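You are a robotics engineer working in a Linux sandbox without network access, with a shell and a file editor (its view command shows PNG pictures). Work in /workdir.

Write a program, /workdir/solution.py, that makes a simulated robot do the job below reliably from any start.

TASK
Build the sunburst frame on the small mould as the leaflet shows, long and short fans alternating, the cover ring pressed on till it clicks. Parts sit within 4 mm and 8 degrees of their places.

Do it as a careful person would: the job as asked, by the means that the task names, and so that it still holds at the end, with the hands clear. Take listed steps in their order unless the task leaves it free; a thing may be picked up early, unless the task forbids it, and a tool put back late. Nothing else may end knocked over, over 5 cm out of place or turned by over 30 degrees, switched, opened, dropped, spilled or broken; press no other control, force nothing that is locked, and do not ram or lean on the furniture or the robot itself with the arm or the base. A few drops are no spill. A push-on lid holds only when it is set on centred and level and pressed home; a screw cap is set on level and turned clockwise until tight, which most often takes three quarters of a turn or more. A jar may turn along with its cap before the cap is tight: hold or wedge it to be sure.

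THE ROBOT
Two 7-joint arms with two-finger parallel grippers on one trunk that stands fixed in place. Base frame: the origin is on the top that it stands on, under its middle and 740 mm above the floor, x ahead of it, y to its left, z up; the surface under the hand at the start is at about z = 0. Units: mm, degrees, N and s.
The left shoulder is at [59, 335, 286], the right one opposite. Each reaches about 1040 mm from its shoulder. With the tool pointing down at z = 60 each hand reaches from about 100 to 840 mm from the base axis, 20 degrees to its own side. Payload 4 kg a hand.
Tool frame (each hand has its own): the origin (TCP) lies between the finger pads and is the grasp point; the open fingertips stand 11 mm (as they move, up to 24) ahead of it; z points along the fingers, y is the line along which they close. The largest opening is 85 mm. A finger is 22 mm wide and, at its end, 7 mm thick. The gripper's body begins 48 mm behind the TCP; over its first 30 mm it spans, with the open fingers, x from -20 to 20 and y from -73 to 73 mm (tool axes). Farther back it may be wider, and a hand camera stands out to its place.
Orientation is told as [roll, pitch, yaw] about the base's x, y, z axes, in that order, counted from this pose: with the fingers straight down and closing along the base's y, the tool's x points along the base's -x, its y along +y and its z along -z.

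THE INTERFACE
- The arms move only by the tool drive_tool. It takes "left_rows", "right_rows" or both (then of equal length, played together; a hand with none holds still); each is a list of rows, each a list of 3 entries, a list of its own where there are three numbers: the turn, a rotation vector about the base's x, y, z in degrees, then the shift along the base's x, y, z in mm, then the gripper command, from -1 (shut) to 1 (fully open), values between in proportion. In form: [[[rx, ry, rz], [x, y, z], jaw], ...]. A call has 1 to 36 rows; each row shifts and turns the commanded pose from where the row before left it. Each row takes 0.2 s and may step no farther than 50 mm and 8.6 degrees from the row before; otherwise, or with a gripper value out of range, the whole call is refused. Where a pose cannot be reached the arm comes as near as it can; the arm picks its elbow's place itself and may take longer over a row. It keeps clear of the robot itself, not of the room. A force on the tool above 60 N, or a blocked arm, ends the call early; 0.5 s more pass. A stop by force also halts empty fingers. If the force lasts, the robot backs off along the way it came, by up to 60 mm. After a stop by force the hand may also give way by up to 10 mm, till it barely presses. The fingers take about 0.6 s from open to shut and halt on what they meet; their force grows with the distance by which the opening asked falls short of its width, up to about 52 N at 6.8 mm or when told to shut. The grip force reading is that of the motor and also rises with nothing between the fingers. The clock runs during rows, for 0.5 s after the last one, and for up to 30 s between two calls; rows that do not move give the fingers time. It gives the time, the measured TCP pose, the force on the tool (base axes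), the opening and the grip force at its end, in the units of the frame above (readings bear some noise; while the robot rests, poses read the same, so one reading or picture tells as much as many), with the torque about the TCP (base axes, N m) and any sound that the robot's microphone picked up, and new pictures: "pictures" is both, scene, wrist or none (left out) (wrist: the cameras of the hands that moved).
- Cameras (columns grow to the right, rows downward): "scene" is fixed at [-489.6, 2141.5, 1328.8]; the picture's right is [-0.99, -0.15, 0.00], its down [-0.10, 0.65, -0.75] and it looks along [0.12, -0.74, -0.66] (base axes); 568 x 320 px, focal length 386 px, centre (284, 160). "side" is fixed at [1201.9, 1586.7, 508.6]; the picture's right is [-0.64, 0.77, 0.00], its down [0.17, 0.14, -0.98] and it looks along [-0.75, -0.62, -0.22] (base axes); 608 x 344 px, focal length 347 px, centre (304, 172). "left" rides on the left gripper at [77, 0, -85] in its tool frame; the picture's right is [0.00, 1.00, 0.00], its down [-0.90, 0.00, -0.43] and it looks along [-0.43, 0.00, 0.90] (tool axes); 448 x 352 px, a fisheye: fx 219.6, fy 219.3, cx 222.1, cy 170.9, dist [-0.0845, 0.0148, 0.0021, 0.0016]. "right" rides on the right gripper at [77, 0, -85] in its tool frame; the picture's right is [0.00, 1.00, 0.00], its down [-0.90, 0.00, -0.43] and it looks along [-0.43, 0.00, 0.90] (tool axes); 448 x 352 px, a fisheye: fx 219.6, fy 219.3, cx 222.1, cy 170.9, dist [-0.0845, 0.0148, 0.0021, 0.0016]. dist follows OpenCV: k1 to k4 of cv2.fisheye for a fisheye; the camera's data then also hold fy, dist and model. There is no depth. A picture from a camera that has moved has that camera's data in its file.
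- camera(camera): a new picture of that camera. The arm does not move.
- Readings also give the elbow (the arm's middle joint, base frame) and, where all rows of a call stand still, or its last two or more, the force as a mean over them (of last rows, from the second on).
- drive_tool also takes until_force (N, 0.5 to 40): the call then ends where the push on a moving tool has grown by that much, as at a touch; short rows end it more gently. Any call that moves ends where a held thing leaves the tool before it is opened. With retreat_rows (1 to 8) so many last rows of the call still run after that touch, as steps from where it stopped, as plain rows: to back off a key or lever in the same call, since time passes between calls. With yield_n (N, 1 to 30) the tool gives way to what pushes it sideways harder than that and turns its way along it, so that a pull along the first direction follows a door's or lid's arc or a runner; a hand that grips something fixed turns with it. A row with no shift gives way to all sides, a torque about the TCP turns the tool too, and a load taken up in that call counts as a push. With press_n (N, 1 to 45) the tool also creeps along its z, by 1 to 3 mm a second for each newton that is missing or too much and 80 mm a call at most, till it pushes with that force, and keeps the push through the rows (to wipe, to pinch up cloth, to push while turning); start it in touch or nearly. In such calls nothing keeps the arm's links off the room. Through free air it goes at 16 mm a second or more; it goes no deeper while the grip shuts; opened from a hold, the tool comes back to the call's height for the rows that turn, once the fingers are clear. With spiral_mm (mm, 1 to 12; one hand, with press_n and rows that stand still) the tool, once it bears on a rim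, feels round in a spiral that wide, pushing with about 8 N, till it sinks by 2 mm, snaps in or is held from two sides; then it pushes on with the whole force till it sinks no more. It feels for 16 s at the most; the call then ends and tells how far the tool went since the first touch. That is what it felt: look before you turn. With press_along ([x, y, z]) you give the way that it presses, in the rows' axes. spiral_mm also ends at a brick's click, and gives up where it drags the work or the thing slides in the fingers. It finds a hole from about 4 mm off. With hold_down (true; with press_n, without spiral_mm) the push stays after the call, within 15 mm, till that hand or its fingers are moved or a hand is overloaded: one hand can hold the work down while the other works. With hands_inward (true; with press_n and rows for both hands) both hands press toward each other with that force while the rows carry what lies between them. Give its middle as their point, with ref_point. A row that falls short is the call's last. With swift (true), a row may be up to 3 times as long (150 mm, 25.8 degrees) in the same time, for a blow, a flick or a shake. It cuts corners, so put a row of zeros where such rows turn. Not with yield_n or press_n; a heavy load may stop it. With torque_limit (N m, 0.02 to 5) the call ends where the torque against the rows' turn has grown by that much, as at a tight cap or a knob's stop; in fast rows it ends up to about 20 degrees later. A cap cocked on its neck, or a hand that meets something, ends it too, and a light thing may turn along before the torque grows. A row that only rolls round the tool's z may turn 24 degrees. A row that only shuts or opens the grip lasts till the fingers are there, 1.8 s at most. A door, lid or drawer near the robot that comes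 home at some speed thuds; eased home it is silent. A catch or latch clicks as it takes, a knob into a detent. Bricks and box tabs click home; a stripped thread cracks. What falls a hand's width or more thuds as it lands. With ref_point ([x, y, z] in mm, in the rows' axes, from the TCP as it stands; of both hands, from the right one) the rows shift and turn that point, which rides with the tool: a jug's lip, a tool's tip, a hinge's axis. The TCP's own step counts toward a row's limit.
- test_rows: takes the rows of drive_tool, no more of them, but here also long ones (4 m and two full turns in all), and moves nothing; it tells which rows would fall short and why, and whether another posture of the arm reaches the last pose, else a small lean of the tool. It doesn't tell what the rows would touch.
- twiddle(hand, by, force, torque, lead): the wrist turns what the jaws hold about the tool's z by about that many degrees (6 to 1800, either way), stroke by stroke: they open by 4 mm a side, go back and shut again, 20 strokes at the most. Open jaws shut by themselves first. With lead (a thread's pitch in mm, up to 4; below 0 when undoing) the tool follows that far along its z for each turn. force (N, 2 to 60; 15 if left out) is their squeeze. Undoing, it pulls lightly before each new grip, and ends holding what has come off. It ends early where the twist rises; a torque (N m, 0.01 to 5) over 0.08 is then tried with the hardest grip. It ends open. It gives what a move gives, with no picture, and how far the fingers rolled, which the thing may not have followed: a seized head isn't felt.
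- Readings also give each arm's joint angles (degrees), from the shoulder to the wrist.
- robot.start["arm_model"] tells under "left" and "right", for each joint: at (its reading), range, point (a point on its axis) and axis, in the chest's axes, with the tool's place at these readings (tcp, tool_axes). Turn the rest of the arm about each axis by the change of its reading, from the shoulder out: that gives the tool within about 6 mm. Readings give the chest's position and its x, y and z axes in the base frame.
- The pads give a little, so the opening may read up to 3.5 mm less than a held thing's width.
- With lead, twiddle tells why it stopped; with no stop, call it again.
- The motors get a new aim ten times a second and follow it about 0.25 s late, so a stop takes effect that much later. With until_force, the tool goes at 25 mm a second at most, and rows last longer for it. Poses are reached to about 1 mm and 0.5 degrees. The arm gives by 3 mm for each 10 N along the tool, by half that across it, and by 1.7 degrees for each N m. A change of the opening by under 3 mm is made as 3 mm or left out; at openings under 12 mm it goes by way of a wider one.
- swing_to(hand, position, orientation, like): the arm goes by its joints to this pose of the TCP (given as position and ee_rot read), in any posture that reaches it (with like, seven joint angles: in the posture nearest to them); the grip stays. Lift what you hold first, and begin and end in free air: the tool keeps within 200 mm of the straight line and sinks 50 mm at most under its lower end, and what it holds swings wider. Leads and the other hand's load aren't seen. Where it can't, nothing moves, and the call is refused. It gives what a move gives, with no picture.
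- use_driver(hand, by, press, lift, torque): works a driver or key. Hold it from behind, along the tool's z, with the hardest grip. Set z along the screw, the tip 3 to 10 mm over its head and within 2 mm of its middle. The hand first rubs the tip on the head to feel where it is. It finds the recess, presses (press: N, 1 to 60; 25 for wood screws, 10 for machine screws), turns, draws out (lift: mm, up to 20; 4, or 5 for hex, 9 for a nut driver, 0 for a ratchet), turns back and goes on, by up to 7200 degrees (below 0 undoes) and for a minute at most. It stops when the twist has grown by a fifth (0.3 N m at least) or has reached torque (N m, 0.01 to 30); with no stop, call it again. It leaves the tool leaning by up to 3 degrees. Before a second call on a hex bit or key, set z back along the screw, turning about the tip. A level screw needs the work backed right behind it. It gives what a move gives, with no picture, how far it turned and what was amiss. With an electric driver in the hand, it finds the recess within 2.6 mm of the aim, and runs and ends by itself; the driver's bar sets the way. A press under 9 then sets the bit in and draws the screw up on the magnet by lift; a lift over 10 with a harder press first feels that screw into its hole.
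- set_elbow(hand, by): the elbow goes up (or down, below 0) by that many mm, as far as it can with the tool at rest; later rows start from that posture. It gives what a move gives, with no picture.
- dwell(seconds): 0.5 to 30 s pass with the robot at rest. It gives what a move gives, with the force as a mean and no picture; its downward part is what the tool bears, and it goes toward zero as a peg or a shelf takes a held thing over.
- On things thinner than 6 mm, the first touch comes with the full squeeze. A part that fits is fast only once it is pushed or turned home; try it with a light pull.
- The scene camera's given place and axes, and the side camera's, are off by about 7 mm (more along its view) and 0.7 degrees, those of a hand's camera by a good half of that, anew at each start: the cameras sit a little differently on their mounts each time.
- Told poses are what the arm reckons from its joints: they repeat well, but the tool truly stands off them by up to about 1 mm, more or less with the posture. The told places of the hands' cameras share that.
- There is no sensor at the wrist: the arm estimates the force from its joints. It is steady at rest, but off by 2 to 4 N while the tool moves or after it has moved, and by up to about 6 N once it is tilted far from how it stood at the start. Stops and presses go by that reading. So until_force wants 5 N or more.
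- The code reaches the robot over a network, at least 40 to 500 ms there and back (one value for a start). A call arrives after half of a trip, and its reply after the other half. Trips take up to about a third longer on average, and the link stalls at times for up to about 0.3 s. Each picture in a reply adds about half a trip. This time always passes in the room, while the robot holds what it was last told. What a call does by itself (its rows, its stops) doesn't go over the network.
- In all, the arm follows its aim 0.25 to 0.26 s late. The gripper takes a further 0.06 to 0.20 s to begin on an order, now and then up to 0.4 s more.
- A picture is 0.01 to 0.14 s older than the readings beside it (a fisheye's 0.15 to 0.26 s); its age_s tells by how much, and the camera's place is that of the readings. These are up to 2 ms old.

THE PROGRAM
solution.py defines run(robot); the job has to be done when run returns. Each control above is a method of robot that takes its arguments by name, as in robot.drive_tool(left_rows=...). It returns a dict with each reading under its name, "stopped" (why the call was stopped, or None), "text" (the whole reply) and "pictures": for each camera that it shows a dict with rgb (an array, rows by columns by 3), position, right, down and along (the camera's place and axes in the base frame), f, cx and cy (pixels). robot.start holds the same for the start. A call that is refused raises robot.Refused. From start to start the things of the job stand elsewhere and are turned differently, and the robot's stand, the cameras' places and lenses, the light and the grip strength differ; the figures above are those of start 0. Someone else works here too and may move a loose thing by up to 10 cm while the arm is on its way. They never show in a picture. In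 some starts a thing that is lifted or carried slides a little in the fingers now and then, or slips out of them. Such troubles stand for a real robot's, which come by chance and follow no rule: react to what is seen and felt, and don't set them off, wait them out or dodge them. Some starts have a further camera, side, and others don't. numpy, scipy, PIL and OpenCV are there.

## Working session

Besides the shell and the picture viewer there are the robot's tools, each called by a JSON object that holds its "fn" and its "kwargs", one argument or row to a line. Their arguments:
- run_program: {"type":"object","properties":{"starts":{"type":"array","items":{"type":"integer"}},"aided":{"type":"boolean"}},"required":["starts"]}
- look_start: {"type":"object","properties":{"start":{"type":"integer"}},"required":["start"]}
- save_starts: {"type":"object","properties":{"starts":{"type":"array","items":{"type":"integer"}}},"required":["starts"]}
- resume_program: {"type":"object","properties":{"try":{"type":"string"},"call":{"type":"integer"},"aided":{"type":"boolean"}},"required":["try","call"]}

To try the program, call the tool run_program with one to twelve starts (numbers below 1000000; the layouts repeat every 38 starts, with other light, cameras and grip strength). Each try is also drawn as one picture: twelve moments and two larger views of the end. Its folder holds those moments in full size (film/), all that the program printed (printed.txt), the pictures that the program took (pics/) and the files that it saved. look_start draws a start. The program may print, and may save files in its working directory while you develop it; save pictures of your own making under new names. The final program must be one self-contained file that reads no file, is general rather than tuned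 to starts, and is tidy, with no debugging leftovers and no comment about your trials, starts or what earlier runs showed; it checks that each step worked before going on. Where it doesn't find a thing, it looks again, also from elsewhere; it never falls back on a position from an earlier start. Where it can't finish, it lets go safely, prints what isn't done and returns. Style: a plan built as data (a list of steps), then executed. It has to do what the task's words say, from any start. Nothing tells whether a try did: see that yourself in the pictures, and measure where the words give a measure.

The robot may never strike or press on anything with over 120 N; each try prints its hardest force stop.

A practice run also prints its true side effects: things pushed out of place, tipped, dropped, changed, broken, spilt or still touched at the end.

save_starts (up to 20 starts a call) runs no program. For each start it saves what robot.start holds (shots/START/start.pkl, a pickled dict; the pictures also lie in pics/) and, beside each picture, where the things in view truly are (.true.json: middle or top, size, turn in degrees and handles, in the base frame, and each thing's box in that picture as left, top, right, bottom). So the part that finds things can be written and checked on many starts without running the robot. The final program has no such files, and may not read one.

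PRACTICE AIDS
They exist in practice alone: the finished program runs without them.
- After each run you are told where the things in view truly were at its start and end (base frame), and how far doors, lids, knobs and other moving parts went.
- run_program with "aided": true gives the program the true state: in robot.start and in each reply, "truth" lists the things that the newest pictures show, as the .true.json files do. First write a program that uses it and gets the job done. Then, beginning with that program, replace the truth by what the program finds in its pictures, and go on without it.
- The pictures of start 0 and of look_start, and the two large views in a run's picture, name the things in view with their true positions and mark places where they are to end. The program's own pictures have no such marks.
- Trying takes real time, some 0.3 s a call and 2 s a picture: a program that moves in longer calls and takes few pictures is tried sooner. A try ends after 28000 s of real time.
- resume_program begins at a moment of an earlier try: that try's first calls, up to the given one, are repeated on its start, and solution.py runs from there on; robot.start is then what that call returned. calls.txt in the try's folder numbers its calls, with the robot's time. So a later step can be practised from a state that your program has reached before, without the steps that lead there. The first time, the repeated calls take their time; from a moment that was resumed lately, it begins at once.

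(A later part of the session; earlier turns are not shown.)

View /workdir/runs/033_start527/film.png

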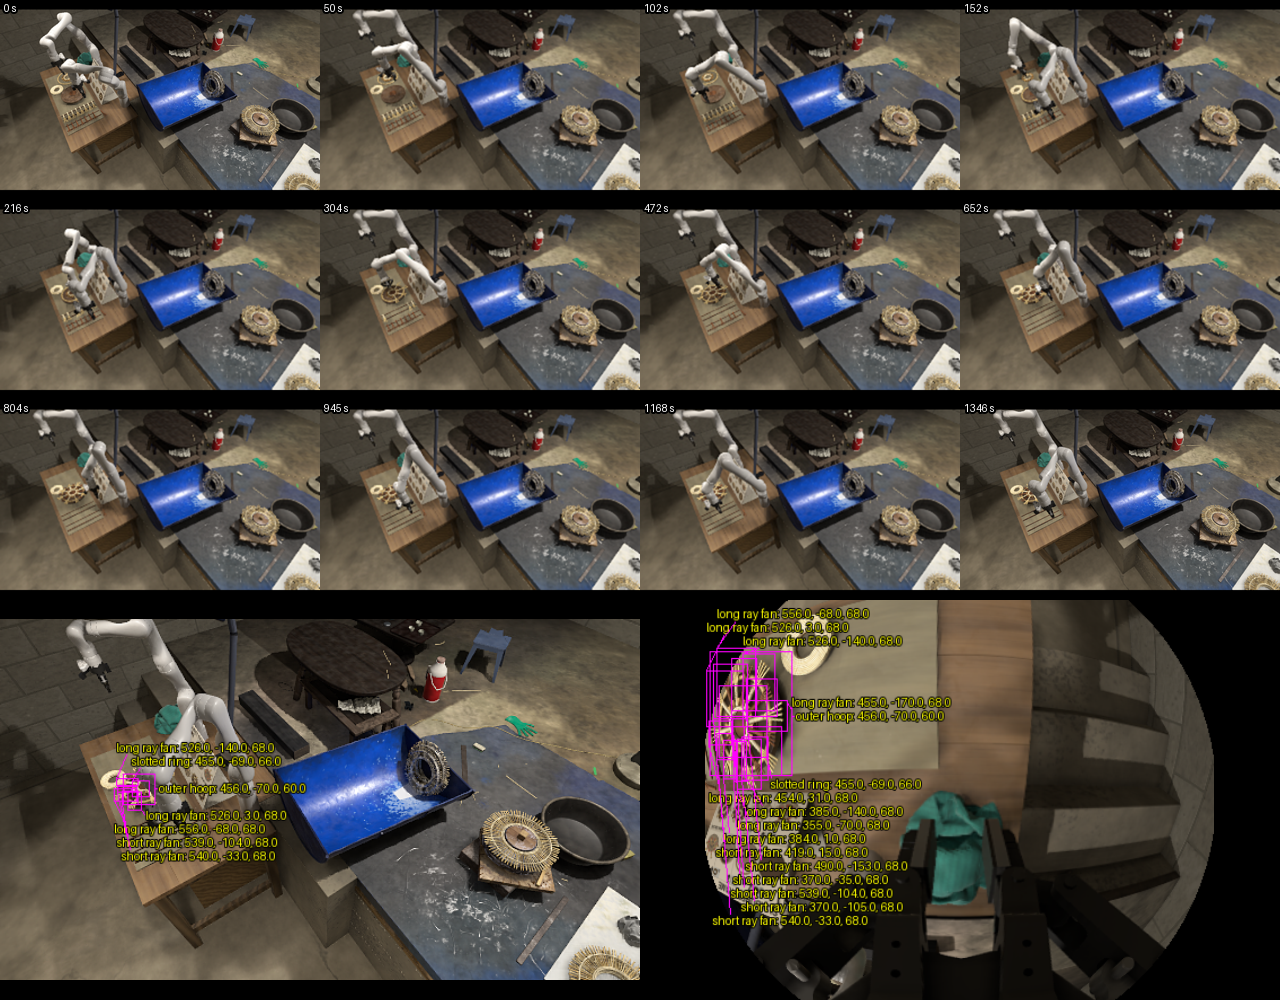

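```bash
cd /workdir && cat src/d_arm.py
```

```text
# ---------------------------------------------------------------- the arms

WRIST = 309.5               # from the TCP back to the centre of the wrist
REACH = (265.0, 708.0)      # the least and the most between shoulder and wrist
UPPER_ARM = 421.0
FOLD = 350.0                # a wrist nearer than this to the top of the upright upper arm flips the shoulder
KEEP_OFF = 230.0            # the least between the TCP and the axis of the other arm's foot
LOW, HIGH = 130.0, 310.0    # heights of the TCP that clear the work, and all else on the table
AT_EASE = [-30, 15, 0, 95, 0, 74, 30]   # joint angles with room to move every way


class Setback(Exception):
    """Something went otherwise than planned, and the step has to be tried again."""


class Unfinished(Exception):
    """A step cannot be done."""


def hand(at, yaw, lean=0.0):
    """A tool pose with the fingers down and the camera behind them, looking along `yaw`."""
    return level(at, yaw) @ pose(turn=lean * Y) @ DOWN


def facing(tool):
    return yaw_of(tool @ DOWN)


def clear_of(tool, height):
    """The pose, raised if need be so that the shut fingers do not touch a surface at this height."""
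    lowest = carry(tool, [(x, 0, fingertip(12)) for x in (-11, 11)])[:, 2].min()
    return shifted(tool, max(0.0, height + 2 - lowest) * Z)


class Arm:
    """One arm with its gripper and its camera."""

    def __init__(self, robot, side):
        self.robot, self.side = robot, side
        self.shoulder, self.neighbour = (
            np.add(robot.start["chest position"], robot.start["arm_model"][name]["point"][1])
            for name in (side, "right" if side == "left" else "left"))
        self.mount, self.sounds = np.eye(4), []
        self.mould = None       # the mould's pose, as measured together with the camera's mounting error
        self.read(robot.start)
        self.aim, self.jaws, self.parked = self.tool, 85.0, False

    def read(self, reply):
        turn = Rotation.from_euler("xyz", reply[self.side + "_ee_rot"], degrees=True)
        self.tool = pose(reply[self.side + "_position"], turn.as_rotvec(degrees=True)) @ DOWN
        self.opening = reply[self.side + "_opening"]
        last_joint = reply[self.side + "_joint angles"][6]
        roughly = 180 + (last_joint if self.side == "right" else -last_joint)
        self.wound = roughly + wrap(self.winding(self.tool) - roughly)

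    def outward(self, tool):
        return bearing(tool[:3, 3] - self.shoulder)

    def winding(self, tool):
        """How far the wrist is wound at a pose; it cannot turn on past 0 or 360."""
        return (facing(tool) - self.outward(tool)) % 360

    def nearest(self, tool):
        """The pose, shifted level by as little as it takes to bring it within reach."""
        away = (tool[:3, 3] - self.neighbour)[:2]
        tool = shifted(tool, max(0.0, KEEP_OFF - norm(away)) * heading(bearing(away)))
        wrist = carry(tool, -WRIST * Z) - self.shoulder
        least, most = np.square(REACH) - wrist[2] ** 2
        limits = np.sqrt([max(least, FOLD ** 2 - (wrist[2] - UPPER_ARM) ** 2, 0), most])
        out = norm(wrist[:2])
        return shifted(tool, (np.clip(out, *limits) - out) * heading(bearing(wrist)))

    def reaches(self, tool):
        """Whether the arm can come down on the pose from above."""
        return all(apart(goal, self.nearest(goal)) < 0.01 for goal in (tool, shifted(tool, 35 * Z)))

    def rows(self, goals, step):
        rows, start, wound = [], self.aim, self.wound
        for goal in goals:
            turn = wrap(facing(goal) - facing(start))
            wound += turn - wrap(self.outward(goal) - self.outward(start))
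            if abs(wound - 180) > (180 if abs(turn) > 20 else 195):
                turn, wound = turn + wound % 360 - wound, wound % 360
            shift = goal[:3, 3] - start[:3, 3]
            tilt = turn_of(inv(start) @ pose(turn=-turn * Z) @ goal)
            count = int(max(norm(shift) / step, (abs(turn) + norm(tilt)) / 8.4)) + 1
            way = [pose(turn=part * turn * Z) @ start @ pose(turn=part * tilt)
                   for part in np.linspace(0, 1, count + 1)]
            rows += [self.row(turn_of(b @ inv(a)), shift / count) for a, b in zip(way, way[1:])]
            start = goal
        return rows

    def row(self, turn=(0, 0, 0), shift=(0, 0, 0)):
        return [list(map(float, turn)), list(map(float, shift)), float(self.jaws / 42.5 - 1)]

    def play(self, rows, **options):
        """Sends the rows. Returns why they were stopped, if they were."""
        self.parked = False
        for first in range(0, len(rows), 36):
            try:
                reply = self.robot.drive_tool(**{self.side + "_rows": rows[first:first + 36]},
                                              pictures="none", **options)
            except self.robot.Refused as refusal:
                raise Setback(refusal) from refusal
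            self.read(reply)
            self.sounds += [reply["heard"]] if "heard" in reply else []
            if reply["stopped"]:
                self.aim = self.tool
                return reply["stopped"]
        return None

    def is_at(self, goal):
        error = inv(goal) @ self.tool
        return norm(error[:3, 3]) < 4 and norm(turn_of(error)) < 2.5

    def move(self, *goals, step=40.0):
        """Goes through the poses in free air, and tells whether the last one was reached."""
        stopped = self.play(self.rows(goals, step) + [self.row()])
        if stopped:
            raise Setback(stopped)
        arrived, error = self.is_at(goals[-1]), inv(goals[-1]) @ self.tool
        self.aim = goals[-1] @ pose(0.35 * error[:3, 3], 0.35 * turn_of(error)) if arrived else self.tool
        return arrived

    def travel(self, goal, height=LOW, step=40.0):
        """Goes up, across at no less than `height`, and down."""
        top = max(height, self.aim[2, 3], goal[2, 3])
        return self.move(*(self.nearest(at_height(end, top)) for end in (self.aim, goal)), goal, step=step)

    def feel(self, goal, step, force):
        """Goes slowly toward the pose, till something is met."""
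        if not self.play(self.rows([goal], step), until_force=force):
            self.aim = goal if self.is_at(goal) else self.tool

    def grip(self, opening):
        self.jaws = opening
        self.play([self.row()] * 2)

    def look(self):
        picture = self.robot.camera(camera=self.side)["pictures"][self.side]
        return View(picture, self.tool, self.opening, self.mount)

    def look_at(self, aimed, distance, ahead, aside=0.0):
        """A view from that far back along a tool pose which has its TCP on the thing to be seen."""
        goal = self.nearest(aimed @ pose((-ahead, aside, -distance)))
        if not self.travel(goal):
            self.park()
            self.travel(goal)
        return self.look()

    def park(self):
        """Takes the hand up and out of the way, and the arm into an easy posture."""
        if self.parked:
            return
        goal = hand((self.shoulder[0] + 330, self.shoulder[1] + np.sign(self.shoulder[1]) * 220, HIGH + 50), 180)
        self.move(self.nearest(at_height(self.aim, goal[2, 3])))
        try:
            self.read(self.robot.swing_to(hand=self.side, position=goal[:3, 3].tolist(), orientation=[0, 0, 180],
                                          like=AT_EASE))
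            self.aim = self.tool
        except self.robot.Refused:
            self.move(goal)
        self.parked = self.is_at(goal)
```

```bash
cd /workdir && cat src/e_builder.py
```

```text
# ---------------------------------------------------------------- the parts and how to hold them

ALLOWED_SHIFT, ALLOWED_TURN = 4.0, 8.0
SLOT = 22.5                     # from one slot of the ring to the next
CLEARANCE = 162.0               # from the mould's axis to just beyond the tips of the long fans
PLAY = 2.8                      # more than the slotted ring can shift on the boss
SAG = 7.3                       # how early a part may touch down, since it sags or slides in the fingers
ANY_HEIGHT = range(1, 92, 7)    # how a part may lie after a mishap
ANY_TILT = (10, 20, 30, 40)


@dataclass(eq=False)
class Kind:
    name: str
    outline: Outline
    rests: tuple                # the heights at which it lies as laid out
    seat: tuple = ()            # its place: distance from the mould's axis, and height
    grips: tuple = ()           # tool poses in the part's frame
    openings: tuple = ()        # to come around it, when shut on it, and to let it go
    distance: float = 115.0     # from how far it is looked at
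    in_hand: Outline = None     # its outlines in the fingers and under the cover ring, where those differ
    covered: Outline = None

    @property
    def is_fan(self):
        return self.outline.period == 360


def wall_grips(radius, height):
    return tuple(hand(radius * heading(a) + height * Z, a + side)
                 for a in np.arange(16) * SLOT for side in (-90, 90))


def fan_kind(name, balance, *shape):
    grips = tuple(hand((x, 0, 11 * abs(np.sin(np.radians(lean))) - 8), 0, lean) @ pose(-fingertip(12) * Z)
                  for x in (balance, balance - 5.5, balance - 11) for lean in (0, -8, 8, -16, 16, -24, 24))
    return Kind(name, fan_outline(*shape), (22, 9), (45.3, 68), grips, (24, 11.9, 19),
                in_hand=fan_outline(*shape, held=True), covered=fan_outline(*shape, hidden=26))


MOULD = Kind("mould", mould_outline(), (57,))
HOOP = Kind("hoop", hoop_outline(), (9,), (0, 54), wall_grips(110.5, 25.5), (40, 12.5, 24), 190)
RING = Kind("slotted ring", ring_outline(), (9,), (0, 57), wall_grips(48.5, 30.5), (48, 28.3, 40), 135)
COVER = Kind("cover ring", cover_outline(), (9,), (0, 70.5), wall_grips(47.5, 29), (54, 36.7, 48), 135)
LONG = fan_kind("long fan", 42.5, 111.2, 17, CREAM, STRAW)
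SHORT = fan_kind("short fan", 37.5, 91, 14.8, RED, RED)
KINDS = (MOULD, HOOP, RING, COVER, LONG, SHORT)

# Points of the table over which the hands search, and how the hand stands to a point (ahead, aside)
# for the three views of a search. Then the views that calibrate a camera (turn, distance, ahead, aside).
STATIONS = [(x, y, 0) for x in (560, 380, 700) for y in (0, 280, -280, 540, -540)]
TRIANGLE = [(-25, -50), (-25, 50), (50, 0)]
CALIBRATION = [(-135, 55, 50, 0), (-70, 170, 20, 50), (0, 55, 40, 30),
               (0, 110, 0, -50), (70, 190, 50, -30), (135, 55, 50, 0)]


def middle(kind, frame):
    return carry(frame, kind.outline.middle)


def levelled(outline, frame):
    return level(carry(frame, outline.middle), yaw_of(frame)) @ pose(-outline.middle)


def is_askew(kind, frame):
    """Whether this is a fan that does not lie level on the rack."""
    return kind.is_fan and (abs(middle(kind, frame)[2] - kind.rests[0]) > 4 or tilt_of(frame) > 4)


def as_gripped(kind, frame):
    """A fan's round stem is gripped from above, however it is rolled."""
    pitch = -np.degrees(np.arcsin(frame[2, 0]))
    return level(frame[:3, 3], yaw_of(frame)) @ pose(turn=pitch * Y) if kind.is_fan else frame


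def same(kind, a, b, within):
    """Whether two poses can be those of one part."""
    turned = kind.is_fan and abs(wrap(yaw_of(a) - yaw_of(b))) > 20
    return norm((middle(kind, a) - middle(kind, b))[:2]) < within and not turned


def measure(outline, frame, views, slack):
    """Fits a part's pose. A part that turns out nearly level is taken to be level."""
    slack = np.array(slack) * [1, 1, 1, 1, 1, outline.period > 0]
    found = fit(outline, frame, views, slack, (5, 3, 2, 1.5))
    if 0.01 < tilt_of(found) < 4:
        found = fit(outline, levelled(outline, found), views, slack * [1, 1, 1, 0, 0, 1], (2, 1.5))
    return found


@dataclass(eq=False)
class Sighting:
    frame: np.ndarray
    worth: float


def best_fit(outline, starts, view, slack):
    """Fits a part from several starting poses; the first one counts unless another is clearly better."""
    fits = [Sighting(frame, support(outline, frame, view))
            for frame in (measure(outline, start, [view], slack) for start in starts)]
    return max(fits, key=lambda found: found.worth + 0.05 * (found is fits[0]))


@dataclass(eq=False)
class Attempt:
    """One go at taking a part."""
    kind: Kind
    frame: np.ndarray
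    arm: Arm
    grip: np.ndarray
    rack: int = None    # a fan that lies badly is first laid on this free place, and then taken from there

    @property
    def tool(self):
        """The hand's pose on the part, with the fingertips clear of what it lies on."""
        tool = as_gripped(self.kind, self.frame) @ self.grip
        return clear_of(shifted(tool, 2 * is_askew(self.kind, self.frame) * Z), 0)


# ---------------------------------------------------------------- the work

class Builder:
    def __init__(self, robot):
        self.arms = {side: Arm(robot, side) for side in ("left", "right")}
        self.arm = self.arms["left"]
        self.sightings = {kind: [] for kind in KINDS}
        self.laid_out = {}      # where the first part of each kind was found
        self.vacant = {kind: [] for kind in KINDS}      # the free places on the rack
        self.centre = None      # the mould's pose, later the slotted ring's, with slot 0 along its x
        self.course = None      # the way that slot 0 is meant to point
        self.placed = set()     # (kind, slot) of the parts seen in their places
        self.attempts = []      # at the part that is being placed
        self.doubted = set()    # the slots for which a fan was taken anew because of how it looked in the fingers
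        self.liftings = 0       # how often the cover ring had to come off again
        self.pressed = False

    def use(self, arm):
        for other in self.arms.values():
            if other is not arm:
                other.park()
        self.arm = arm
        return arm

    def seat(self, kind, slot=0, frame=None):
        """Where a part belongs. A round one keeps the turn that it has in `frame`, as far as it can.
        Fans are centred on the mould rather than on the loose slotted ring, unless the mould has been moved."""
        yaw = yaw_of(self.centre) + slot * SLOT if kind.is_fan or frame is None else yaw_of(frame)
        if kind is RING:
            yaw += wrap(yaw_of(self.centre) - yaw, SLOT)
        centre = self.arm.mould if kind.is_fan and apart(self.arm.mould, self.centre) < PLAY else self.centre
        return at_height(level(centre[:3, 3] + kind.seat[0] * heading(yaw), yaw), kind.seat[1])

    def tried(self, kind, frame):
        """The earlier attempts at a part that lies so."""
        return [old for old in self.attempts if old.kind is kind and same(kind, old.frame, frame, 8)]

    # ------------------------------------------------------------ finding

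    def is_loose(self, kind, frame, view):
        """False for a pose inside the mould, and for one that is only a seated fan seen in this view."""
        if self.centre is None:
            return True
        eye, at = view.camera[:3, 3], middle(kind, frame)
        if at[2] < 45 and norm((at - self.centre[:3, 3])[:2]) < 110:
            return False
        seats = [self.seat(kind, slot) for placed, slot in self.placed if placed is kind]
        return not any(same(kind, shifted(frame, (eye - at) * (seat[2, 3] - at[2]) / (eye[2] - at[2])), seat, 10)
                       for seat in seats)

    def detect(self, kind, views, around, half, heights, tilts=()):
        """The loose parts of a kind around a point. Of several views, two have to show a part."""
        lean = 6 if tilts else 0
        frames = [measure(kind.outline, frame, views, (5, 5, 5, lean, lean, 3))
                  for frame in spot(kind.outline, views, around, half, heights, tilts, 20 if kind.is_fan else 3)]
        return [Sighting(frame, sorted(support(kind.outline, frame, view) for view in views)[-2:][0])
                for frame in frames if self.is_loose(kind, frame, views[0])]

    def remember(self, kind, sightings):
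        """Keeps the surest sighting of each part."""
        kept = []
        for sighting in sorted(sightings + self.sightings[kind], key=lambda s: -s.worth):
            if not any(same(kind, sighting.frame, other.frame, 15) for other in kept):
                kept.append(sighting)
        self.sightings[kind] = kept

    def views_of(self, point, height):
        """Three views of the table around a point."""
        point = np.multiply(point, (1, 1, 0))
        arm = self.use(min(self.arms.values(), key=lambda one: norm(point - one.shoulder) - 150 * (one is self.arm)))
        arm.jaws = 85
        return [arm.look_at(hand(point, 180), height, ahead, aside) for ahead, aside in TRIANGLE]

    def survey(self, sought, station):
        """Looks at the table from high above."""
        views = self.views_of(station, HIGH)
        for kind in KINDS:
            if kind.is_fan or (kind, 0) not in self.placed:
                heights = ANY_HEIGHT if kind is sought and kind in self.laid_out else kind.rests
                self.remember(kind, [Sighting(s.frame, 0.6 * s.worth)
                                     for s in self.detect(kind, views, station, 380, heights)
                                     if s.worth > (0.4 if kind is SHORT else 0.6)])

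    def note_strays(self, kind, views, point):
        """Looks for parts that lie anyhow. One that lies where none was known is the next to be taken."""
        found = [s for s in self.detect(kind, views, point, 130, ANY_HEIGHT, ANY_TILT) if s.worth > 0.55]
        for sighting in found:
            sighting.worth += not any(same(kind, sighting.frame, old.frame, 6) for old in self.sightings[kind])
        self.remember(kind, found)

    def comb(self, kind, slot, point):
        """Looks closely for a part that has gone astray near a point. It may have fallen into its place."""
        views = self.views_of(point, kind.distance + 85)
        if not self.accept(kind, slot, views):
            self.note_strays(kind, views, point)

    def rank(self, kind, slot, sighting):
        """A fan that blocks the slot comes first, then parts that lie on top. A fan that is on the table
        or hard to reach waits till a place on the rack is free."""
        frame, z = sighting.frame, sighting.frame[2, 3]
        blocks = kind.is_fan and same(kind, frame, self.seat(kind, slot), 15)
        waits = kind.is_fan and not self.vacant[kind] and (
            z < 10 or not any(arm.reaches(frame @ kind.grips[0]) for arm in self.arms.values()))
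        return sighting.worth + 3 * blocks + max(0, z - 26) / 100 - 0.6 * (waits + len(self.tried(kind, frame)))

    def candidates(self, kind, slot=0):
        """Gives one sighting after another, and searches the table when they run out."""
        nearest_first = sorted(STATIONS, key=lambda point: norm((point - self.arm.tool[:3, 3])[:2]))
        for station in [None] + (nearest_first if kind in self.laid_out else STATIONS):
            if station:
                self.survey(kind, station)
            for _ in range(12):
                if self.sightings[kind]:
                    best = max(self.sightings[kind], key=lambda sighting: self.rank(kind, slot, sighting))
                    self.sightings[kind].remove(best)
                    yield best.frame
        raise Unfinished(f"no {kind.name} was found")

    def size_up(self, attempt):
        """Looks at a part from above; at a fan that lies askew also from both sides. Gives the views too."""
        kind, guess, arm = attempt.kind, attempt.frame, self.use(attempt.arm)
        aimed = shifted(attempt.tool, middle(kind, guess) - attempt.tool[:3, 3])
        views = [arm.look_at(aimed, kind.distance, 50)]
        seen = self.detect(kind, views, middle(kind, guess), 130, kind.rests)
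        starts = [guess] + [s.frame for s in seen if same(kind, s.frame, guess, 15)]
        part = best_fit(kind.outline, starts, views[0], (5, 5, 3, 2, 2, 3))
        self.remember(kind, [s for s in seen if s.worth > 0.7])
        if part.worth > 0.45 and is_askew(kind, part.frame):
            views += [arm.look_at(aimed, kind.distance, 50, aside) for aside in (-60, 60)]
            seen = self.detect(kind, views, middle(kind, part.frame), 40, ANY_HEIGHT, ANY_TILT)
            part = max((s for s in seen if same(kind, s.frame, part.frame, 20)), key=lambda s: s.worth, default=part)
        return part, views

    def find(self, kind, slot):
        """Finds a loose part, and leaves the open fingers just above it."""
        for guess in self.candidates(kind, slot):
            attempt = self.choose(kind, guess, slot)
            if attempt is None:
                continue
            arm = attempt.arm
            arm.jaws = kind.openings[0]
            part, views = self.size_up(attempt)
            attempt = self.choose(kind, part.frame, slot)
            if part.worth < 0.55 or attempt is None or not self.is_loose(kind, part.frame, views[0]):
                continue
            self.sightings[kind] = [s for s in self.sightings[kind] if not same(kind, s.frame, part.frame, 15)]
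            if attempt.arm is not arm:
                self.remember(kind, [part])
                continue
            cramped = is_askew(kind, part.frame) or len(self.tried(kind, part.frame)) % 2
            arm.jaws = kind.openings[2 if cramped else 0]
            self.attempts.append(attempt)
            arm.travel(shifted(attempt.tool, 35 * Z), 0)
            views.append(arm.look())
            attempt.frame = measure(kind.outline, part.frame, views, (3, 3, 3, 3, 3, 3))
            supports = [support(kind.outline, attempt.frame, view) for view in views]
            if min(supports[-1], max(supports[:-1])) > 0.5:
                self.laid_out.setdefault(kind, attempt.frame)
                return attempt
            self.comb(kind, slot, middle(kind, attempt.frame))
            raise Setback(f"the {kind.name} was not where it had been seen")

    def choose(self, kind, frame, slot):
        """The arm and the grip that best serve both to take the part and to set it down."""
        targets, costs = {None: self.seat(kind, slot, frame)}, {}
        if is_askew(kind, frame) or kind is SHORT and all(old.rack is None for old in self.attempts):
            targets.update(enumerate(self.vacant[kind]))
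        for arm, grip, rack in product(self.arms.values(), kind.grips, targets):
            attempt = Attempt(kind, frame, arm, grip, rack)
            take, put = attempt.tool, targets[rack] @ grip
            if arm.reaches(take) and arm.reaches(put):
                costs[attempt] = self.cost(attempt, take, put)
< truncated lines 292-342 >
...1 or len(self.tried(kind, attempt.frame)) % 2
            away = across * np.sign(across @ (origin - self.centre[:3, 3]))
            arm.feel(shifted(goal, (22 if outward else -22) * away), 4, 20)
        raise Setback(f"the fingers did not get around the {kind.name}")

    def take(self, attempt):
        """Grips the part, and lifts it clear and level. Returns its pose in the tool's frame."""
        arm, kind, frame = self.arm, attempt.kind, as_gripped(attempt.kind, attempt.frame)
        self.reach_around(attempt)
        arm.grip(0)
        if not self.holds(kind):
            raise Setback(f"the fingers missed the {kind.name}")
        racked = kind.is_fan and not is_askew(kind, frame)
        held = inv(arm.tool) @ (at_height(frame, kind.rests[0]) if racked else frame)
        if kind.is_fan:
            held[1, 3] = 0      # the fingers have drawn the stem to their middle
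        arm.move(shifted(arm.aim, 12 * Z), step=6)
        offsets = carry(frame, kind.outline.point) - self.centre[:3, 3]
        overhung = CLEARANCE - norm(offsets[:, :2], axis=1).min()
        if overhung > 0 and middle(kind, frame)[2] < 45:
            arm.move(shifted(arm.aim, overhung * heading(bearing(offsets.mean(0)))), step=10)
        if tilt_of(frame) > 1:
            arm.move(at_height(levelled(kind.outline, arm.aim @ held) @ inv(held), LOW + 10), step=15)
        return held

    def in_hand(self, kind, slot, held, view):
        """Looks how the part lies in the fingers, where it may have slid. A round part is measured anew.
        The fingers hide too much of a fan for that: one that has clearly moved has to be taken again."""
        expected = view.tool @ held
        if not kind.is_fan:
            part = best_fit(kind.outline, [expected, shifted(expected, -6 * Z)], view, (2, 2, 2, 1, 1, 2))
            return inv(view.tool) @ part.frame if part.worth > 0.55 else held
        part = best_fit(kind.in_hand, [expected], view, (3, 0.1, 0.5, 0, 1, 0.1))
        if part.worth < 0.55 and not shows_winding(expected, view) and slot not in self.doubted:
            self.doubted.add(slot)
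            raise Setback(f"the {kind.name} has slid in the fingers")
        return held

    def put(self, kind, slot, held):
        """Carries the part to its place, sets it down and lets it go. The rings go down till they touch.
        The loose slotted ring follows a fan that is laid in it: so a fan stops just short of pressing on it,
        and is aimed so that it leads the ring back to the mould's axis and to its course. The cover ring
        fits the slotted ring closely: so the hand that carries it first looks past it at that ring."""
        arm = self.arm
        goal = self.seat(kind, slot, arm.tool @ held) @ inv(held)
        if kind is COVER:
            self.track(arm.look_at(hand(self.centre[:3, 3], facing(goal)), 115, 80, held[1, 3]))
        arm.travel(shifted(goal, 30 * Z), step=30)
        for _ in range(2):
            view = arm.look()
            if kind.is_fan:
                self.track(view)
            held = self.in_hand(kind, slot, held, view)
            lead = np.clip(wrap(self.course - yaw_of(self.centre)), -1, 1)
            goal = self.seat(kind, slot + lead / SLOT, arm.tool @ held) @ inv(held)
            if not arm.move(shifted(goal, 28 * Z)) or not self.holds(kind):
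                break
            above, step = (0.8, 2.5) if kind.is_fan else (-4, 1.5)
            lowest = clear_of(shifted(goal, above * Z), MOULD.rests[0])
            arm.feel(lowest, step, 6)
            if apart(arm.tool, goal) < 3 and arm.tool[2, 3] < lowest[2, 3] + SAG:
                return self.let_go(kind)
            arm.move(shifted(goal, 30 * Z), step=15)
        raise Setback(f"the {kind.name} did not go into its place")

    def let_go(self, kind):
        self.arm.grip(kind.openings[2])
        self.arm.move(shifted(self.arm.aim, 20 * Z), step=10)

    def lay_down(self, kind, tool, hang=0.0):
        """Sets the held part down, by touch, with the hand at about this pose. It may `hang` lower."""
        try:
            self.arm.travel(shifted(tool, (30 + hang) * Z), LOW + hang, step=30)
            self.arm.feel(shifted(tool, -4 * Z), 3.5, 6)
        finally:
            self.let_go(kind)

    def lay_on_rack(self, kind, rack, held):
        place = self.vacant[kind].pop(rack)
        self.lay_down(kind, place @ inv(held))
        self.remember(kind, [Sighting(place, 3.0)])

    def recover(self, attempt, slot):
        """After a mishap: puts back what is still held, and looks for the part and at the work."""
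        kind, still_held = attempt.kind, self.holds(attempt.kind)
        with suppress(Setback):
            if still_held:
                self.lay_down(kind, attempt.tool, 80 if kind.is_fan else 20)
            else:
                self.let_go(kind)
        self.comb(kind, slot, middle(kind, self.arm.tool @ inv(attempt.grip)))
        if still_held:
            self.audit()

    # ------------------------------------------------------------ checking

    def sits(self, kind, slot, views):
        """Whether the views show a part of this kind in its place. While that can still be mended,
        the part has to be well inside what is allowed."""
        seat, covered = self.seat(kind, slot), kind.is_fan and (COVER, 0) in self.placed
        outline = kind.covered if covered else kind.outline
        slack = (1, 1, 0, 0, 0, 1.5) if covered else (3, 1, 1.5, 1, 1, 1.5) if kind.is_fan else (3, 3, 2, 2, 2, 3)
        found = measure(outline, seat, views, slack)
        off = middle(kind, found) - middle(kind, seat)
        seen = max(support(outline, found, view) for view in views)
        share = 1.0 if self.pressed else 0.75
        return (seen > (0.5 if kind.is_fan or self.pressed else 0.7) and norm(off[:2]) < share * ALLOWED_SHIFT
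                and off[2] < 3.5 and norm(turn_of(inv(seat) @ found)) < share * ALLOWED_TURN)

    def accept(self, kind, slot, views):
        """Counts a part as placed if the views show it so."""
        if self.sits(kind, slot, views):
            self.placed.add((kind, slot))
            self.attempts.clear()
            if kind is RING:
                self.centre = self.seat(RING)
                self.track(views[-1])
        return (kind, slot) in self.placed

    def check(self, kind, slot):
        """Looks at a part that has been set down; if in doubt, also from other sides."""
        arm, views = self.arm, []
        arm.move(shifted(arm.aim, 25 * Z))
        arm.jaws = 60
        for yaw in facing(arm.aim) + np.array([0, 50, -50]):
            views.append(arm.look_at(hand(self.centre[:3, 3], yaw), kind.distance - 10, 85 if kind.is_fan else 50))
            self.track(views[-1])
            if self.accept(kind, slot, views):
                return True
        return False

    def misplaced_fans(self, views):
        return {(kind, slot) for kind, slot in self.placed if kind.is_fan and not self.sits(kind, slot, views)}

    def inspect(self):
        """Looks at the work from four sides."""
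        arm, views = self.arm, []
        arm.jaws = 85
        for yaw in arm.outward(self.centre) + np.array([45, 135, 225, 315]):
            views.append(arm.look_at(hand(self.centre[:3, 3], yaw), 125, 85))
            self.track(views[-1])
        return views

    # ------------------------------------------------------------ the steps; each does nothing once it is done

    def calibrate(self, side):
        """Finds the mould, and from views of it how this hand's camera sits on its mount."""
        arm = self.arms[side]
        guesses = self.candidates(MOULD) if self.centre is None else iter([self.centre] * 2)
        while arm.mould is None:
            self.use(arm).park()
            guess = next(guesses, None)
            if guess is None:
                raise Unfinished("the mould could not be measured")
            self.use(arm)
            views = [arm.look_at(hand(guess[:3, 3], arm.outward(guess) + 180 + turn), distance, ahead, aside)
                     for turn, distance, ahead, aside in CALIBRATION]
            mount, frame = calibrate(MOULD.outline, at_height(guess, MOULD.rests[0]), views)
            if np.median([support(MOULD.outline, frame, view) for view in views]) > 0.5:
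                arm.mount, arm.mould, self.centre = mount, frame, frame
                self.placed.add((MOULD, 0))

    def number_slots(self):
        """Lets slot 0 point the way in which most of the long fans are laid out."""
        if self.course is not None:
            return
        known = [sighting.frame for sighting in self.sightings[LONG]] or [next(self.candidates(LONG))]
        point = np.median([middle(LONG, frame) for frame in known], 0)
        seen = [s for s in self.detect(LONG, self.views_of(point, 200), point, 130, LONG.rests) if s.worth > 0.7]
        self.remember(LONG, seen)
        yaws = np.array([yaw_of(s.frame) for s in seen] or [yaw_of(frame) for frame in known])
        self.course = min(yaws, key=lambda yaw: abs(wrap(yaws - yaw)).sum())
        self.centre = level(self.centre[:3, 3], self.course)

    def install(self, kind, slot=0):
        """Brings one part to its place."""
        while (kind, slot) not in self.placed:
            attempt = self.find(kind, slot)
            try:
                held = self.take(attempt)
                if attempt.rack is not None:
                    self.lay_on_rack(kind, attempt.rack, held)
                    continue
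                self.put(kind, slot, held)
            except Setback:
                self.recover(attempt, slot)
                raise
            if kind.is_fan and not is_askew(kind, attempt.frame) and attempt.grip is kind.grips[0]:
                self.vacant[kind].append(attempt.frame)
            if not self.check(kind, slot):
                self.comb(kind, slot, middle(kind, self.seat(kind, slot)))
                raise Setback(f"the {kind.name} does not sit in its place")

    def uncover(self):
        """If the cover ring lies on the work and is not to stay there, puts it back on the mat."""
        if COVER in self.laid_out and any(s.frame[2, 3] > 25 for s in self.sightings[COVER]):
            attempt = self.find(COVER, 0)
            home = level(self.laid_out[COVER][:3, 3], yaw_of(attempt.frame))
            try:
                self.take(attempt)
                self.lay_down(COVER, home @ attempt.grip)
            except Setback:
                self.recover(attempt, 0)
                raise
            self.sightings[COVER] = [Sighting(home, 1.0)]

    def audit(self):
        """Before the cover goes on: fans that have shifted are marked to be set again."""
        if (COVER, 0) in self.placed:
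            return
        views = self.inspect()
        wrong = self.misplaced_fans(views)
        self.placed -= wrong
        for kind in {kind for kind, _ in wrong}:
            self.note_strays(kind, views, self.centre[:3, 3])
        if wrong:
            raise Setback("fans have shifted")

    def audit_covered(self):
        """Before the cover is pressed on for good: if it has jolted fans out of place, it is marked to come off."""
        if not self.pressed and self.liftings < 2 and self.misplaced_fans(self.inspect()):
            self.liftings += 1
            self.placed.remove((COVER, 0))
            self.sightings[COVER] = [Sighting(self.seat(COVER), 1.0)]
            raise Setback("fans have shifted under the cover ring")

    def press(self):
        """Presses the cover ring down with both open fingers, harder and harder, until it clicks."""
        arm = self.arm
        if self.pressed:
            return
        arm.jaws = 85
        top = hand(self.seat(COVER)[:3, 3] + (19 + fingertip(85)) * Z, facing(arm.aim))
        arm.travel(shifted(top, 12 * Z))
        arm.sounds.clear()
        arm.feel(shifted(top, -10 * Z), 2, 6)
        if arm.tool[2, 3] < top[2, 3] - 8:
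            self.placed.remove((COVER, 0))
            arm.move(shifted(top, 40 * Z))
            raise Setback("the cover ring is not there")
        pushes = [([arm.row()] * 10, {"press_n": force}) for force in (15, 25, 35, 45)]
        for rows, options in pushes + [([arm.row(shift=-Z)] * 18, {})]:
            arm.play(rows, **options)
            self.pressed = any(word in sound for sound in arm.sounds for word in ("snap", "click"))
            if self.pressed:
                break
        arm.aim = arm.tool
        arm.play(arm.rows([shifted(top, 40 * Z)], 10))
        arm.aim = arm.tool
        if not self.pressed:
            arm.travel(shifted(top, 60 * Z) @ pose(turn=90 * Z))
            raise Setback("the cover ring did not click")

    def confirm(self):
        """Measures all that shows of the finished frame against the mould."""
        views = self.inspect()
        self.centre = measure(MOULD.outline, self.centre, views, (3, 3, 0, 0, 0, 0))
        wrong = [kind.name + (f" in slot {slot}" if kind.is_fan else "") for kind, slot in self.placed
                 if kind not in (MOULD, RING) and not self.sits(kind, slot, views)]
        if wrong:
            raise Unfinished("out of place: " + ", ".join(sorted(wrong)))


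# ---------------------------------------------------------------- the plan

RETRIES = 6
PLAN = [
    ("measure the mould with the left hand", Builder.calibrate, "left"),
    ("measure the mould with the right hand", Builder.calibrate, "right"),
    ("number the slots", Builder.number_slots),
    ("lay the hoop on the mould", Builder.install, HOOP),
    ("set the slotted ring over the boss", Builder.install, RING),
    ("keep the slots uncovered", Builder.uncover),
    *[(f"lay a long fan in slot {slot}", Builder.install, LONG, slot) for slot in range(0, 16, 2)],
    *[(f"lay a short fan in slot {slot}", Builder.install, SHORT, slot) for slot in range(1, 16, 2)],
    ("check the fans", Builder.audit),
    ("set the cover ring on", Builder.install, COVER),
    ("check the fans under the cover ring", Builder.audit_covered),
    ("press the cover ring till it clicks", Builder.press),
    ("check the frame", Builder.confirm),
]


def run(robot):
    """Works through the plan. After a setback it takes up the first step that is not done."""
    builder, setbacks, number = Builder(robot), Counter(), 0
    try:
        while number < len(PLAN):
            _, action, *arguments = PLAN[number]
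            try:
                action(builder, *arguments)
                number += 1
            except Setback as setback:
                setbacks[number] += 1
                if setbacks[number] > RETRIES:
                    raise Unfinished(setback) from setback
                number = 0
        print("The sunburst frame is built.")
    except Unfinished as reason:
        print(f"Stopped: {reason}. Not done:", "; ".join(step[0] for step in PLAN[number:]))
    for arm in builder.arms.values():
        with suppress(Setback):
            arm.park()
```

```bash
cd /workdir && sed -n 280,350p src/e_builder.py; cat rv.py; cat mk.sh; ls; ls runs | tail -15
```

```text
            raise Setback(f"the {kind.name} was not where it had been seen")

    def choose(self, kind, frame, slot):
        """The arm and the grip that best serve both to take the part and to set it down."""
        targets, costs = {None: self.seat(kind, slot, frame)}, {}
        if is_askew(kind, frame) or kind is SHORT and all(old.rack is None for old in self.attempts):
            targets.update(enumerate(self.vacant[kind]))
        for arm, grip, rack in product(self.arms.values(), kind.grips, targets):
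            attempt = Attempt(kind, frame, arm, grip, rack)
            take, put = attempt.tool, targets[rack] @ grip
            if arm.reaches(take) and arm.reaches(put):
                costs[attempt] = self.cost(attempt, take, put)
        return min(costs, key=costs.get, default=None)

    def cost(self, attempt, take, put):
        """What speaks against an attempt: a lean, a change of arms, an uneasy posture, a grip tried in vain.
        A finger needs room between the hoop and the slotted ring that lies inside it. Between the long fans
        there is room for a short one's first grip only."""
        kind, arm, tip = attempt.kind, attempt.arm, carry(attempt.grip, 23 * Z)
        cost = (tilt_of(take) + tilt_of(put)) / 8 + (arm is not self.arm)
        for old in self.tried(kind, attempt.frame):
            cost += 2 * (norm(tip - carry(old.grip, 23 * Z)) < (4 if kind.is_fan else 45)) + 0.4 * (old.arm is arm)
        if kind is HOOP:
            cost += 2 * any(apart(take, ring.frame) < 97 for ring in self.sightings[RING])
        if not kind.is_fan:
            return cost + max(0, 280 - apart(take, self.centre)) / 25 + sum(
                ((arm.winding(tool) - 180) / 70) ** 2 - norm(tool[:2, 3]) / 150 + norm(tool[:3, 3] - arm.shoulder) / 300
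                for tool in (take, put))
        inward = carry(kind.grips[0], 23 * Z)[0] - tip[0]
        cost += inward / 20 + sum(abs(norm(tool[:3, 3] - arm.shoulder) - 520) for tool in (take, put)) / 1000
        if attempt.rack is not None:
            return cost + 3
        cramped = kind is SHORT and attempt.grip is not kind.grips[0]
        return cost + 13 * is_askew(kind, attempt.frame) + cramped * (4 + 2 * inward)

    def track(self, view):
        """Measures the slotted ring anew, or the mould until the ring is on it. They may have been moved."""
        outline, starts = (RING if (RING, 0) in self.placed else MOULD).outline, [self.centre]
        if support(outline, self.centre, view) < 0.5:
            starts += [level(frame[:3, 3], yaw_of(self.centre))
                       for frame in spot(outline, [view], self.centre[:3, 3], 110, MOULD.rests, (), 1)]
        found = best_fit(outline, starts, view, (3, 3, 0, 0, 0, 2))
        if found.worth > 0.6:
            self.centre = found.frame

    # ------------------------------------------------------------ handling

    def holds(self, kind):
        return self.arm.jaws == 0 and abs(self.arm.opening - kind.openings[1]) < 4

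    def reach_around(self, attempt):
        """Lowers the open fingers around the part. Where a fan lies close to something, they feel along its
        stem for room; failing that, they rake it aside for the next try: on the table, away from the mat."""
        arm, kind = self.arm, attempt.kind
        along, across, _, origin = as_gripped(kind, attempt.frame)[:3].T
        for shift in (0,) if attempt.rack is None else (0, -9, -18, -26):
            goal = shifted(attempt.tool, shift * along)
            arm.move(*([shifted(arm.aim, 20 * Z)] if shift else []), shifted(goal, 33 * Z))
            arm.feel(goal, 4, 8)
            if arm.is_at(goal):
                return
        if is_askew(kind, attempt.frame) and arm.tool[2, 3] < 45:
            outward = origin[2] < 11 or len(self.tried(kind, attempt.frame)) % 2
            away = across * np.sign(across @ (origin - self.centre[:3, 3]))
            arm.feel(shifted(goal, (22 if outward else -22) * away), 4, 20)
        raise Setback(f"the fingers did not get around the {kind.name}")

    def take(self, attempt):
        """Grips the part, and lifts it clear and level. Returns its pose in the tool's frame."""
        arm, kind, frame = self.arm, attempt.kind, as_gripped(attempt.kind, attempt.frame)
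        self.reach_around(attempt)
import re, glob, pickle, numpy as np, cv2
from final import *
np.set_printoptions(precision=1,suppress=True,linewidth=220,sign=' ')
def load(d):
    L=open(d+'/log.txt').read().split('\n'); R=pickle.load(open(d+'/replies.pkl','rb'))
    mount={}; mould={}
    for l in L:
        m=re.match(r'mount (\w+) \[(.*?)\] \[(.*?)\] \[(\S+) (\S+)',l)
        if m: mount[m[1]]=pose(np.array(m[2].split(),float),np.array(m[3].split(),float)); mould[m[1]]=np.array([float(m[4]),float(m[5]),57])
    pics=sorted(p for p in glob.glob(d+'/pics/*.png') if not p.split('/')[-1].startswith('000'))
    views={}; last=None; k=0
    for n,(name,kw,rep) in enumerate(R):
        if name=='camera':
            s=kw['camera']; p=dict(rep['pictures'][s]); f=pics[k]; k+=1
            t=Rotation.from_euler('xyz',last[s+'_ee_rot'],degrees=True)
            tool=pose(last[s+'_position'],t.as_rotvec(degrees=True))@DOWN
            views[n]=(s,f,p,tool,last[s+'_opening'])
        else: last=rep
    def view(n):
        s,f,p,tool,op=views[n]; p=dict(p,rgb=cv2.imread(f)[...,::-1]); v=View(p,tool,op,mount[s]); v.side=s; v.file=f; return v
    def after(i):
        return [int(m[1]) for l in L[i:] for m in [re.match(r'  #(\d+) camera',l)] if m]
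    return L,R,view,after,mould
#!/bin/sh
cd /workdir; cat src/[a-z]_*.py > final.py
if [ "$1" = final ]; then cp final.py solution.py; else cat final.py $1 dev_tail.py > solution.py; fi
python3 -m py_compile solution.py && wc -l final.py
__pycache__
ba.py
dev_tail.py
dims.py
err.py
ev1.py
ev2.py
exp1.py
final.py
geo.py
held.pkl
held17.pkl
kr0.pkl
lib0.py
mk.sh
mont.py
off.py
pics
refit.py
rep.sh
rows.pkl
runs
rv.py
shots
solution.py
solution_030.py
src
src_old1
src_old2
src_old3
src_old4
src_old5
src_old6
src_old7
src_old8
start0
steps.pkl
t1.py
t10.py
t11.py
t12.py
t13.py
t14.py
t15.py
t16.py
t17.py
t18.py
t19.py
t2.py
t20.py
t21.py
t22.py
t23.py
t24.py
t25.py
t26.py
t27.py
t28.py
t29.py
t3.py
t30.py
t31.py
t32.py
t33.py
t34.py
t35.py
t36.py
t37.py
t38.py
t39.py
t4.py
t40.pkl
t40.py
t41.py
t42.py
t43.py
t44.pkl
t44.py
t45.pkl
t45.py
t46.py
t47.pkl
t47.py
t48.py
t49.py
t5.py
t6.py
t7.py
t8.py
t9.py
t_spot.py
tints.py
tints2.py
tr.py
tr030.txt
up.py
v
x_cover.py
x_drop.py
x_kick.py
x_probe.py
x_push.py
x_smoke.py
032_start517
032_start518
032_start519
033_start520
033_start521
033_start522
033_start523
033_start524
033_start525
033_start526
033_start527
033_start528
033_start529
033_start530
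033_start531
```

```bash
cd /workdir && grep -n -i -E "short|setback|reach|rake" runs/033_start527/log.txt | tail -50 | cut -c1-220
```

```text
915:   measure far short fan [608.0 181.8 17.2 y-179.4 t0.0] d [ 1.  -0.   0.1] [0.  0.  0.1] sup 0.17
918:   detect short fan 0.42[534.3 256.9 9.1 y-0.6 t0.0]
919:   measure far short fan [522.5 317.4 9.1 y-179.4 t0.0] d [-4.   2.  -6.7] [ 0.  0. -0.] sup 0.20
922:   detect short fan
923:   measure far short fan [634.8 181.9 16.7 y179.8 t0.0] d [ 0.2 -0.9  0. ] [ 0.   0.  -0.9] sup 0.17
926:   detect short fan
927:   measure far short fan [429.4 177.1 14.6 y0.1 t0.0] d [ 0.6 -1.   0.1] [ 0.  0. -0.] sup 0.15
930:   detect short fan
931:   measure far short fan [507.1 181.1 15.6 y0.7 t0.0] d [1.2 1.8 0.1] [0.  0.  0.5] sup 0.16
934:   detect short fan 0.40[566.8 316.1 23.6 y-7.0 t0.0]
935:   measure far short fan [469.2 180.5 15.6 y0.7 t0.0] d [1.4 1.7 0.1] [0.  0.  0.7] sup 0.18
938:   detect short fan 0.44[515.6 181.5 24.0 y172.7 t0.0] 0.42[465.3 180.0 23.9 y171.6 t0.0]
939:   measure far short fan [566.7 320.9 16.4 y-179.8 t0.0] d [ 1.  -1.5  0.1] [ 0.   0.  -0.2] sup 0.15
942:   detect short fan 0.40[576.7 182.5 20.9 y2.7 t0.0]
943:   measure far short fan [525.5 317.3 7.6 y-0.3 t0.0] d [0.6 1.8 0.1] [ 0.   0.  -1.9] sup 0.21
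946:   detect short fan 0.42[421.4 175.9 6.8 y-0.5 t0.0] 0.41[443.2 176.3 7.2 y-0.5 t0.0] 0.46[393.2 175.3 5.7 y-0.5 t0.0] 0.41[575.8 178.6 8.1 y-3.3 t0.0]
947:   measure far short fan [564.6 257.6 9.5 y-179.6 t0.0] d [ 0.2 -1.   0. ] [ 0.   0.  -1.9] sup 0.15
948:survey short fan (380, -280, 0)
959:   detect short fan
960:survey short fan (560, -280, 0)
969:   detect short fan 0.48[483.3 -194.4 52.4 y25.2 t0.0] 0.43[523.2 -176.1 45.5 y-161.3 t0.0] 0.40[581.5 -98.3 58.5 y-113.0 t0.0]
972:   detect short fan
973:   measure far short fan [579.5 -98.1 58.9 y-112.0 t0.0] d [ 0.5 -1.2  0.4] [0.  0.  0.9] sup 0.19
976:   detect short fan
977:   measure far short fan [487.0 -197.0 48.7 y29.8 t0.0] d [ 2.1 -0.2 -3.6] [0.  0.  4.7] sup 0.20
980:   detect short fan 0.49[376.9 -173.6 6.5 y-14.8 t0.0]
981:   measure far short fan [524.1 -175.2 44.4 y-159.4 t0.0] d [-1.2  0.9 -1.1] [0.  0.  1.9] sup 0.29
982:survey short fan (700, -280, 0)
991:   detect short fan 0.44[483.5 -195.0 57.4 y22.2 t0.0] 0.46[585.0 -106.3 60.5 y-117.4 t0.0]
994:   detect short fan
995:   measure far short fan [583.5 -102.9 57.9 y-114.9 t0.0] d [-2.3 -1.  -2.6] [0.  0.  2.5] sup 0.07
998:   detect short fan 0.54[668.2 -95.8 18.5 y174.3 t0.0]
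999:   measure far short fan [484.8 -198.9 57.8 y24.1 t0.0] d [-0.4 -2.5  0.4] [0.  0.  1.9] sup 0.40
1000:survey short fan (380, -540, 0)
1009:   detect short fan 0.52[431.3 -183.5 54.9 y152.0 t0.0]
1012:   detect short fan 0.41[364.7 -82.7 19.7 y-143.9 t0.0]
1013:   measure far short fan [433.5 -180.4 59.0 y155.7 t0.0] d [-0.6 -0.7  4.1] [0.  0.  3.8] sup 0.22
1014:survey short fan (560, -540, 0)
1023:   detect short fan 0.54[506.8 -208.0 68.7 y108.5 t0.0] 0.43[428.6 -191.1 22.2 y4.3 t0.0]
1026:   detect short fan
1027:   measure far short fan [507.6 -211.6 69.0 y109.5 t0.0] d [-3.7  1.2  0.3] [0. 0. 1.] sup 0.33
1030:   detect short fan
1031:   measure far short fan [426.4 -194.6 22.2 y7.2 t0.0] d [-2.5 -1.   0. ] [0.  0.  2.8] sup 0.00
1032:survey short fan (700, -540, 0)
1041:   detect short fan 0.59[512.1 -205.6 78.2 y110.2 t0.0] 0.62[518.7 -203.3 77.8 y116.3 t0.0] 0.48[502.8 -146.1 87.0 y-82.1 t0.0]
1044:   detect short fan
1045:   measure far short fan [502.1 -145.9 86.7 y-81.6 t0.0] d [-0.3 -0.2 -0.2] [0.  0.  0.6] sup 0.06
1048:   detect short fan 0.46[375.4 -171.1 22.2 y-16.1 t0.0]
1049:   measure far short fan [519.4 -199.7 79.7 y119.3 t0.0] d [2.8 0.2 1.9] [0. 0. 3.] sup 0.41
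1050:  !! find Unfinished('no short fan was found')
```

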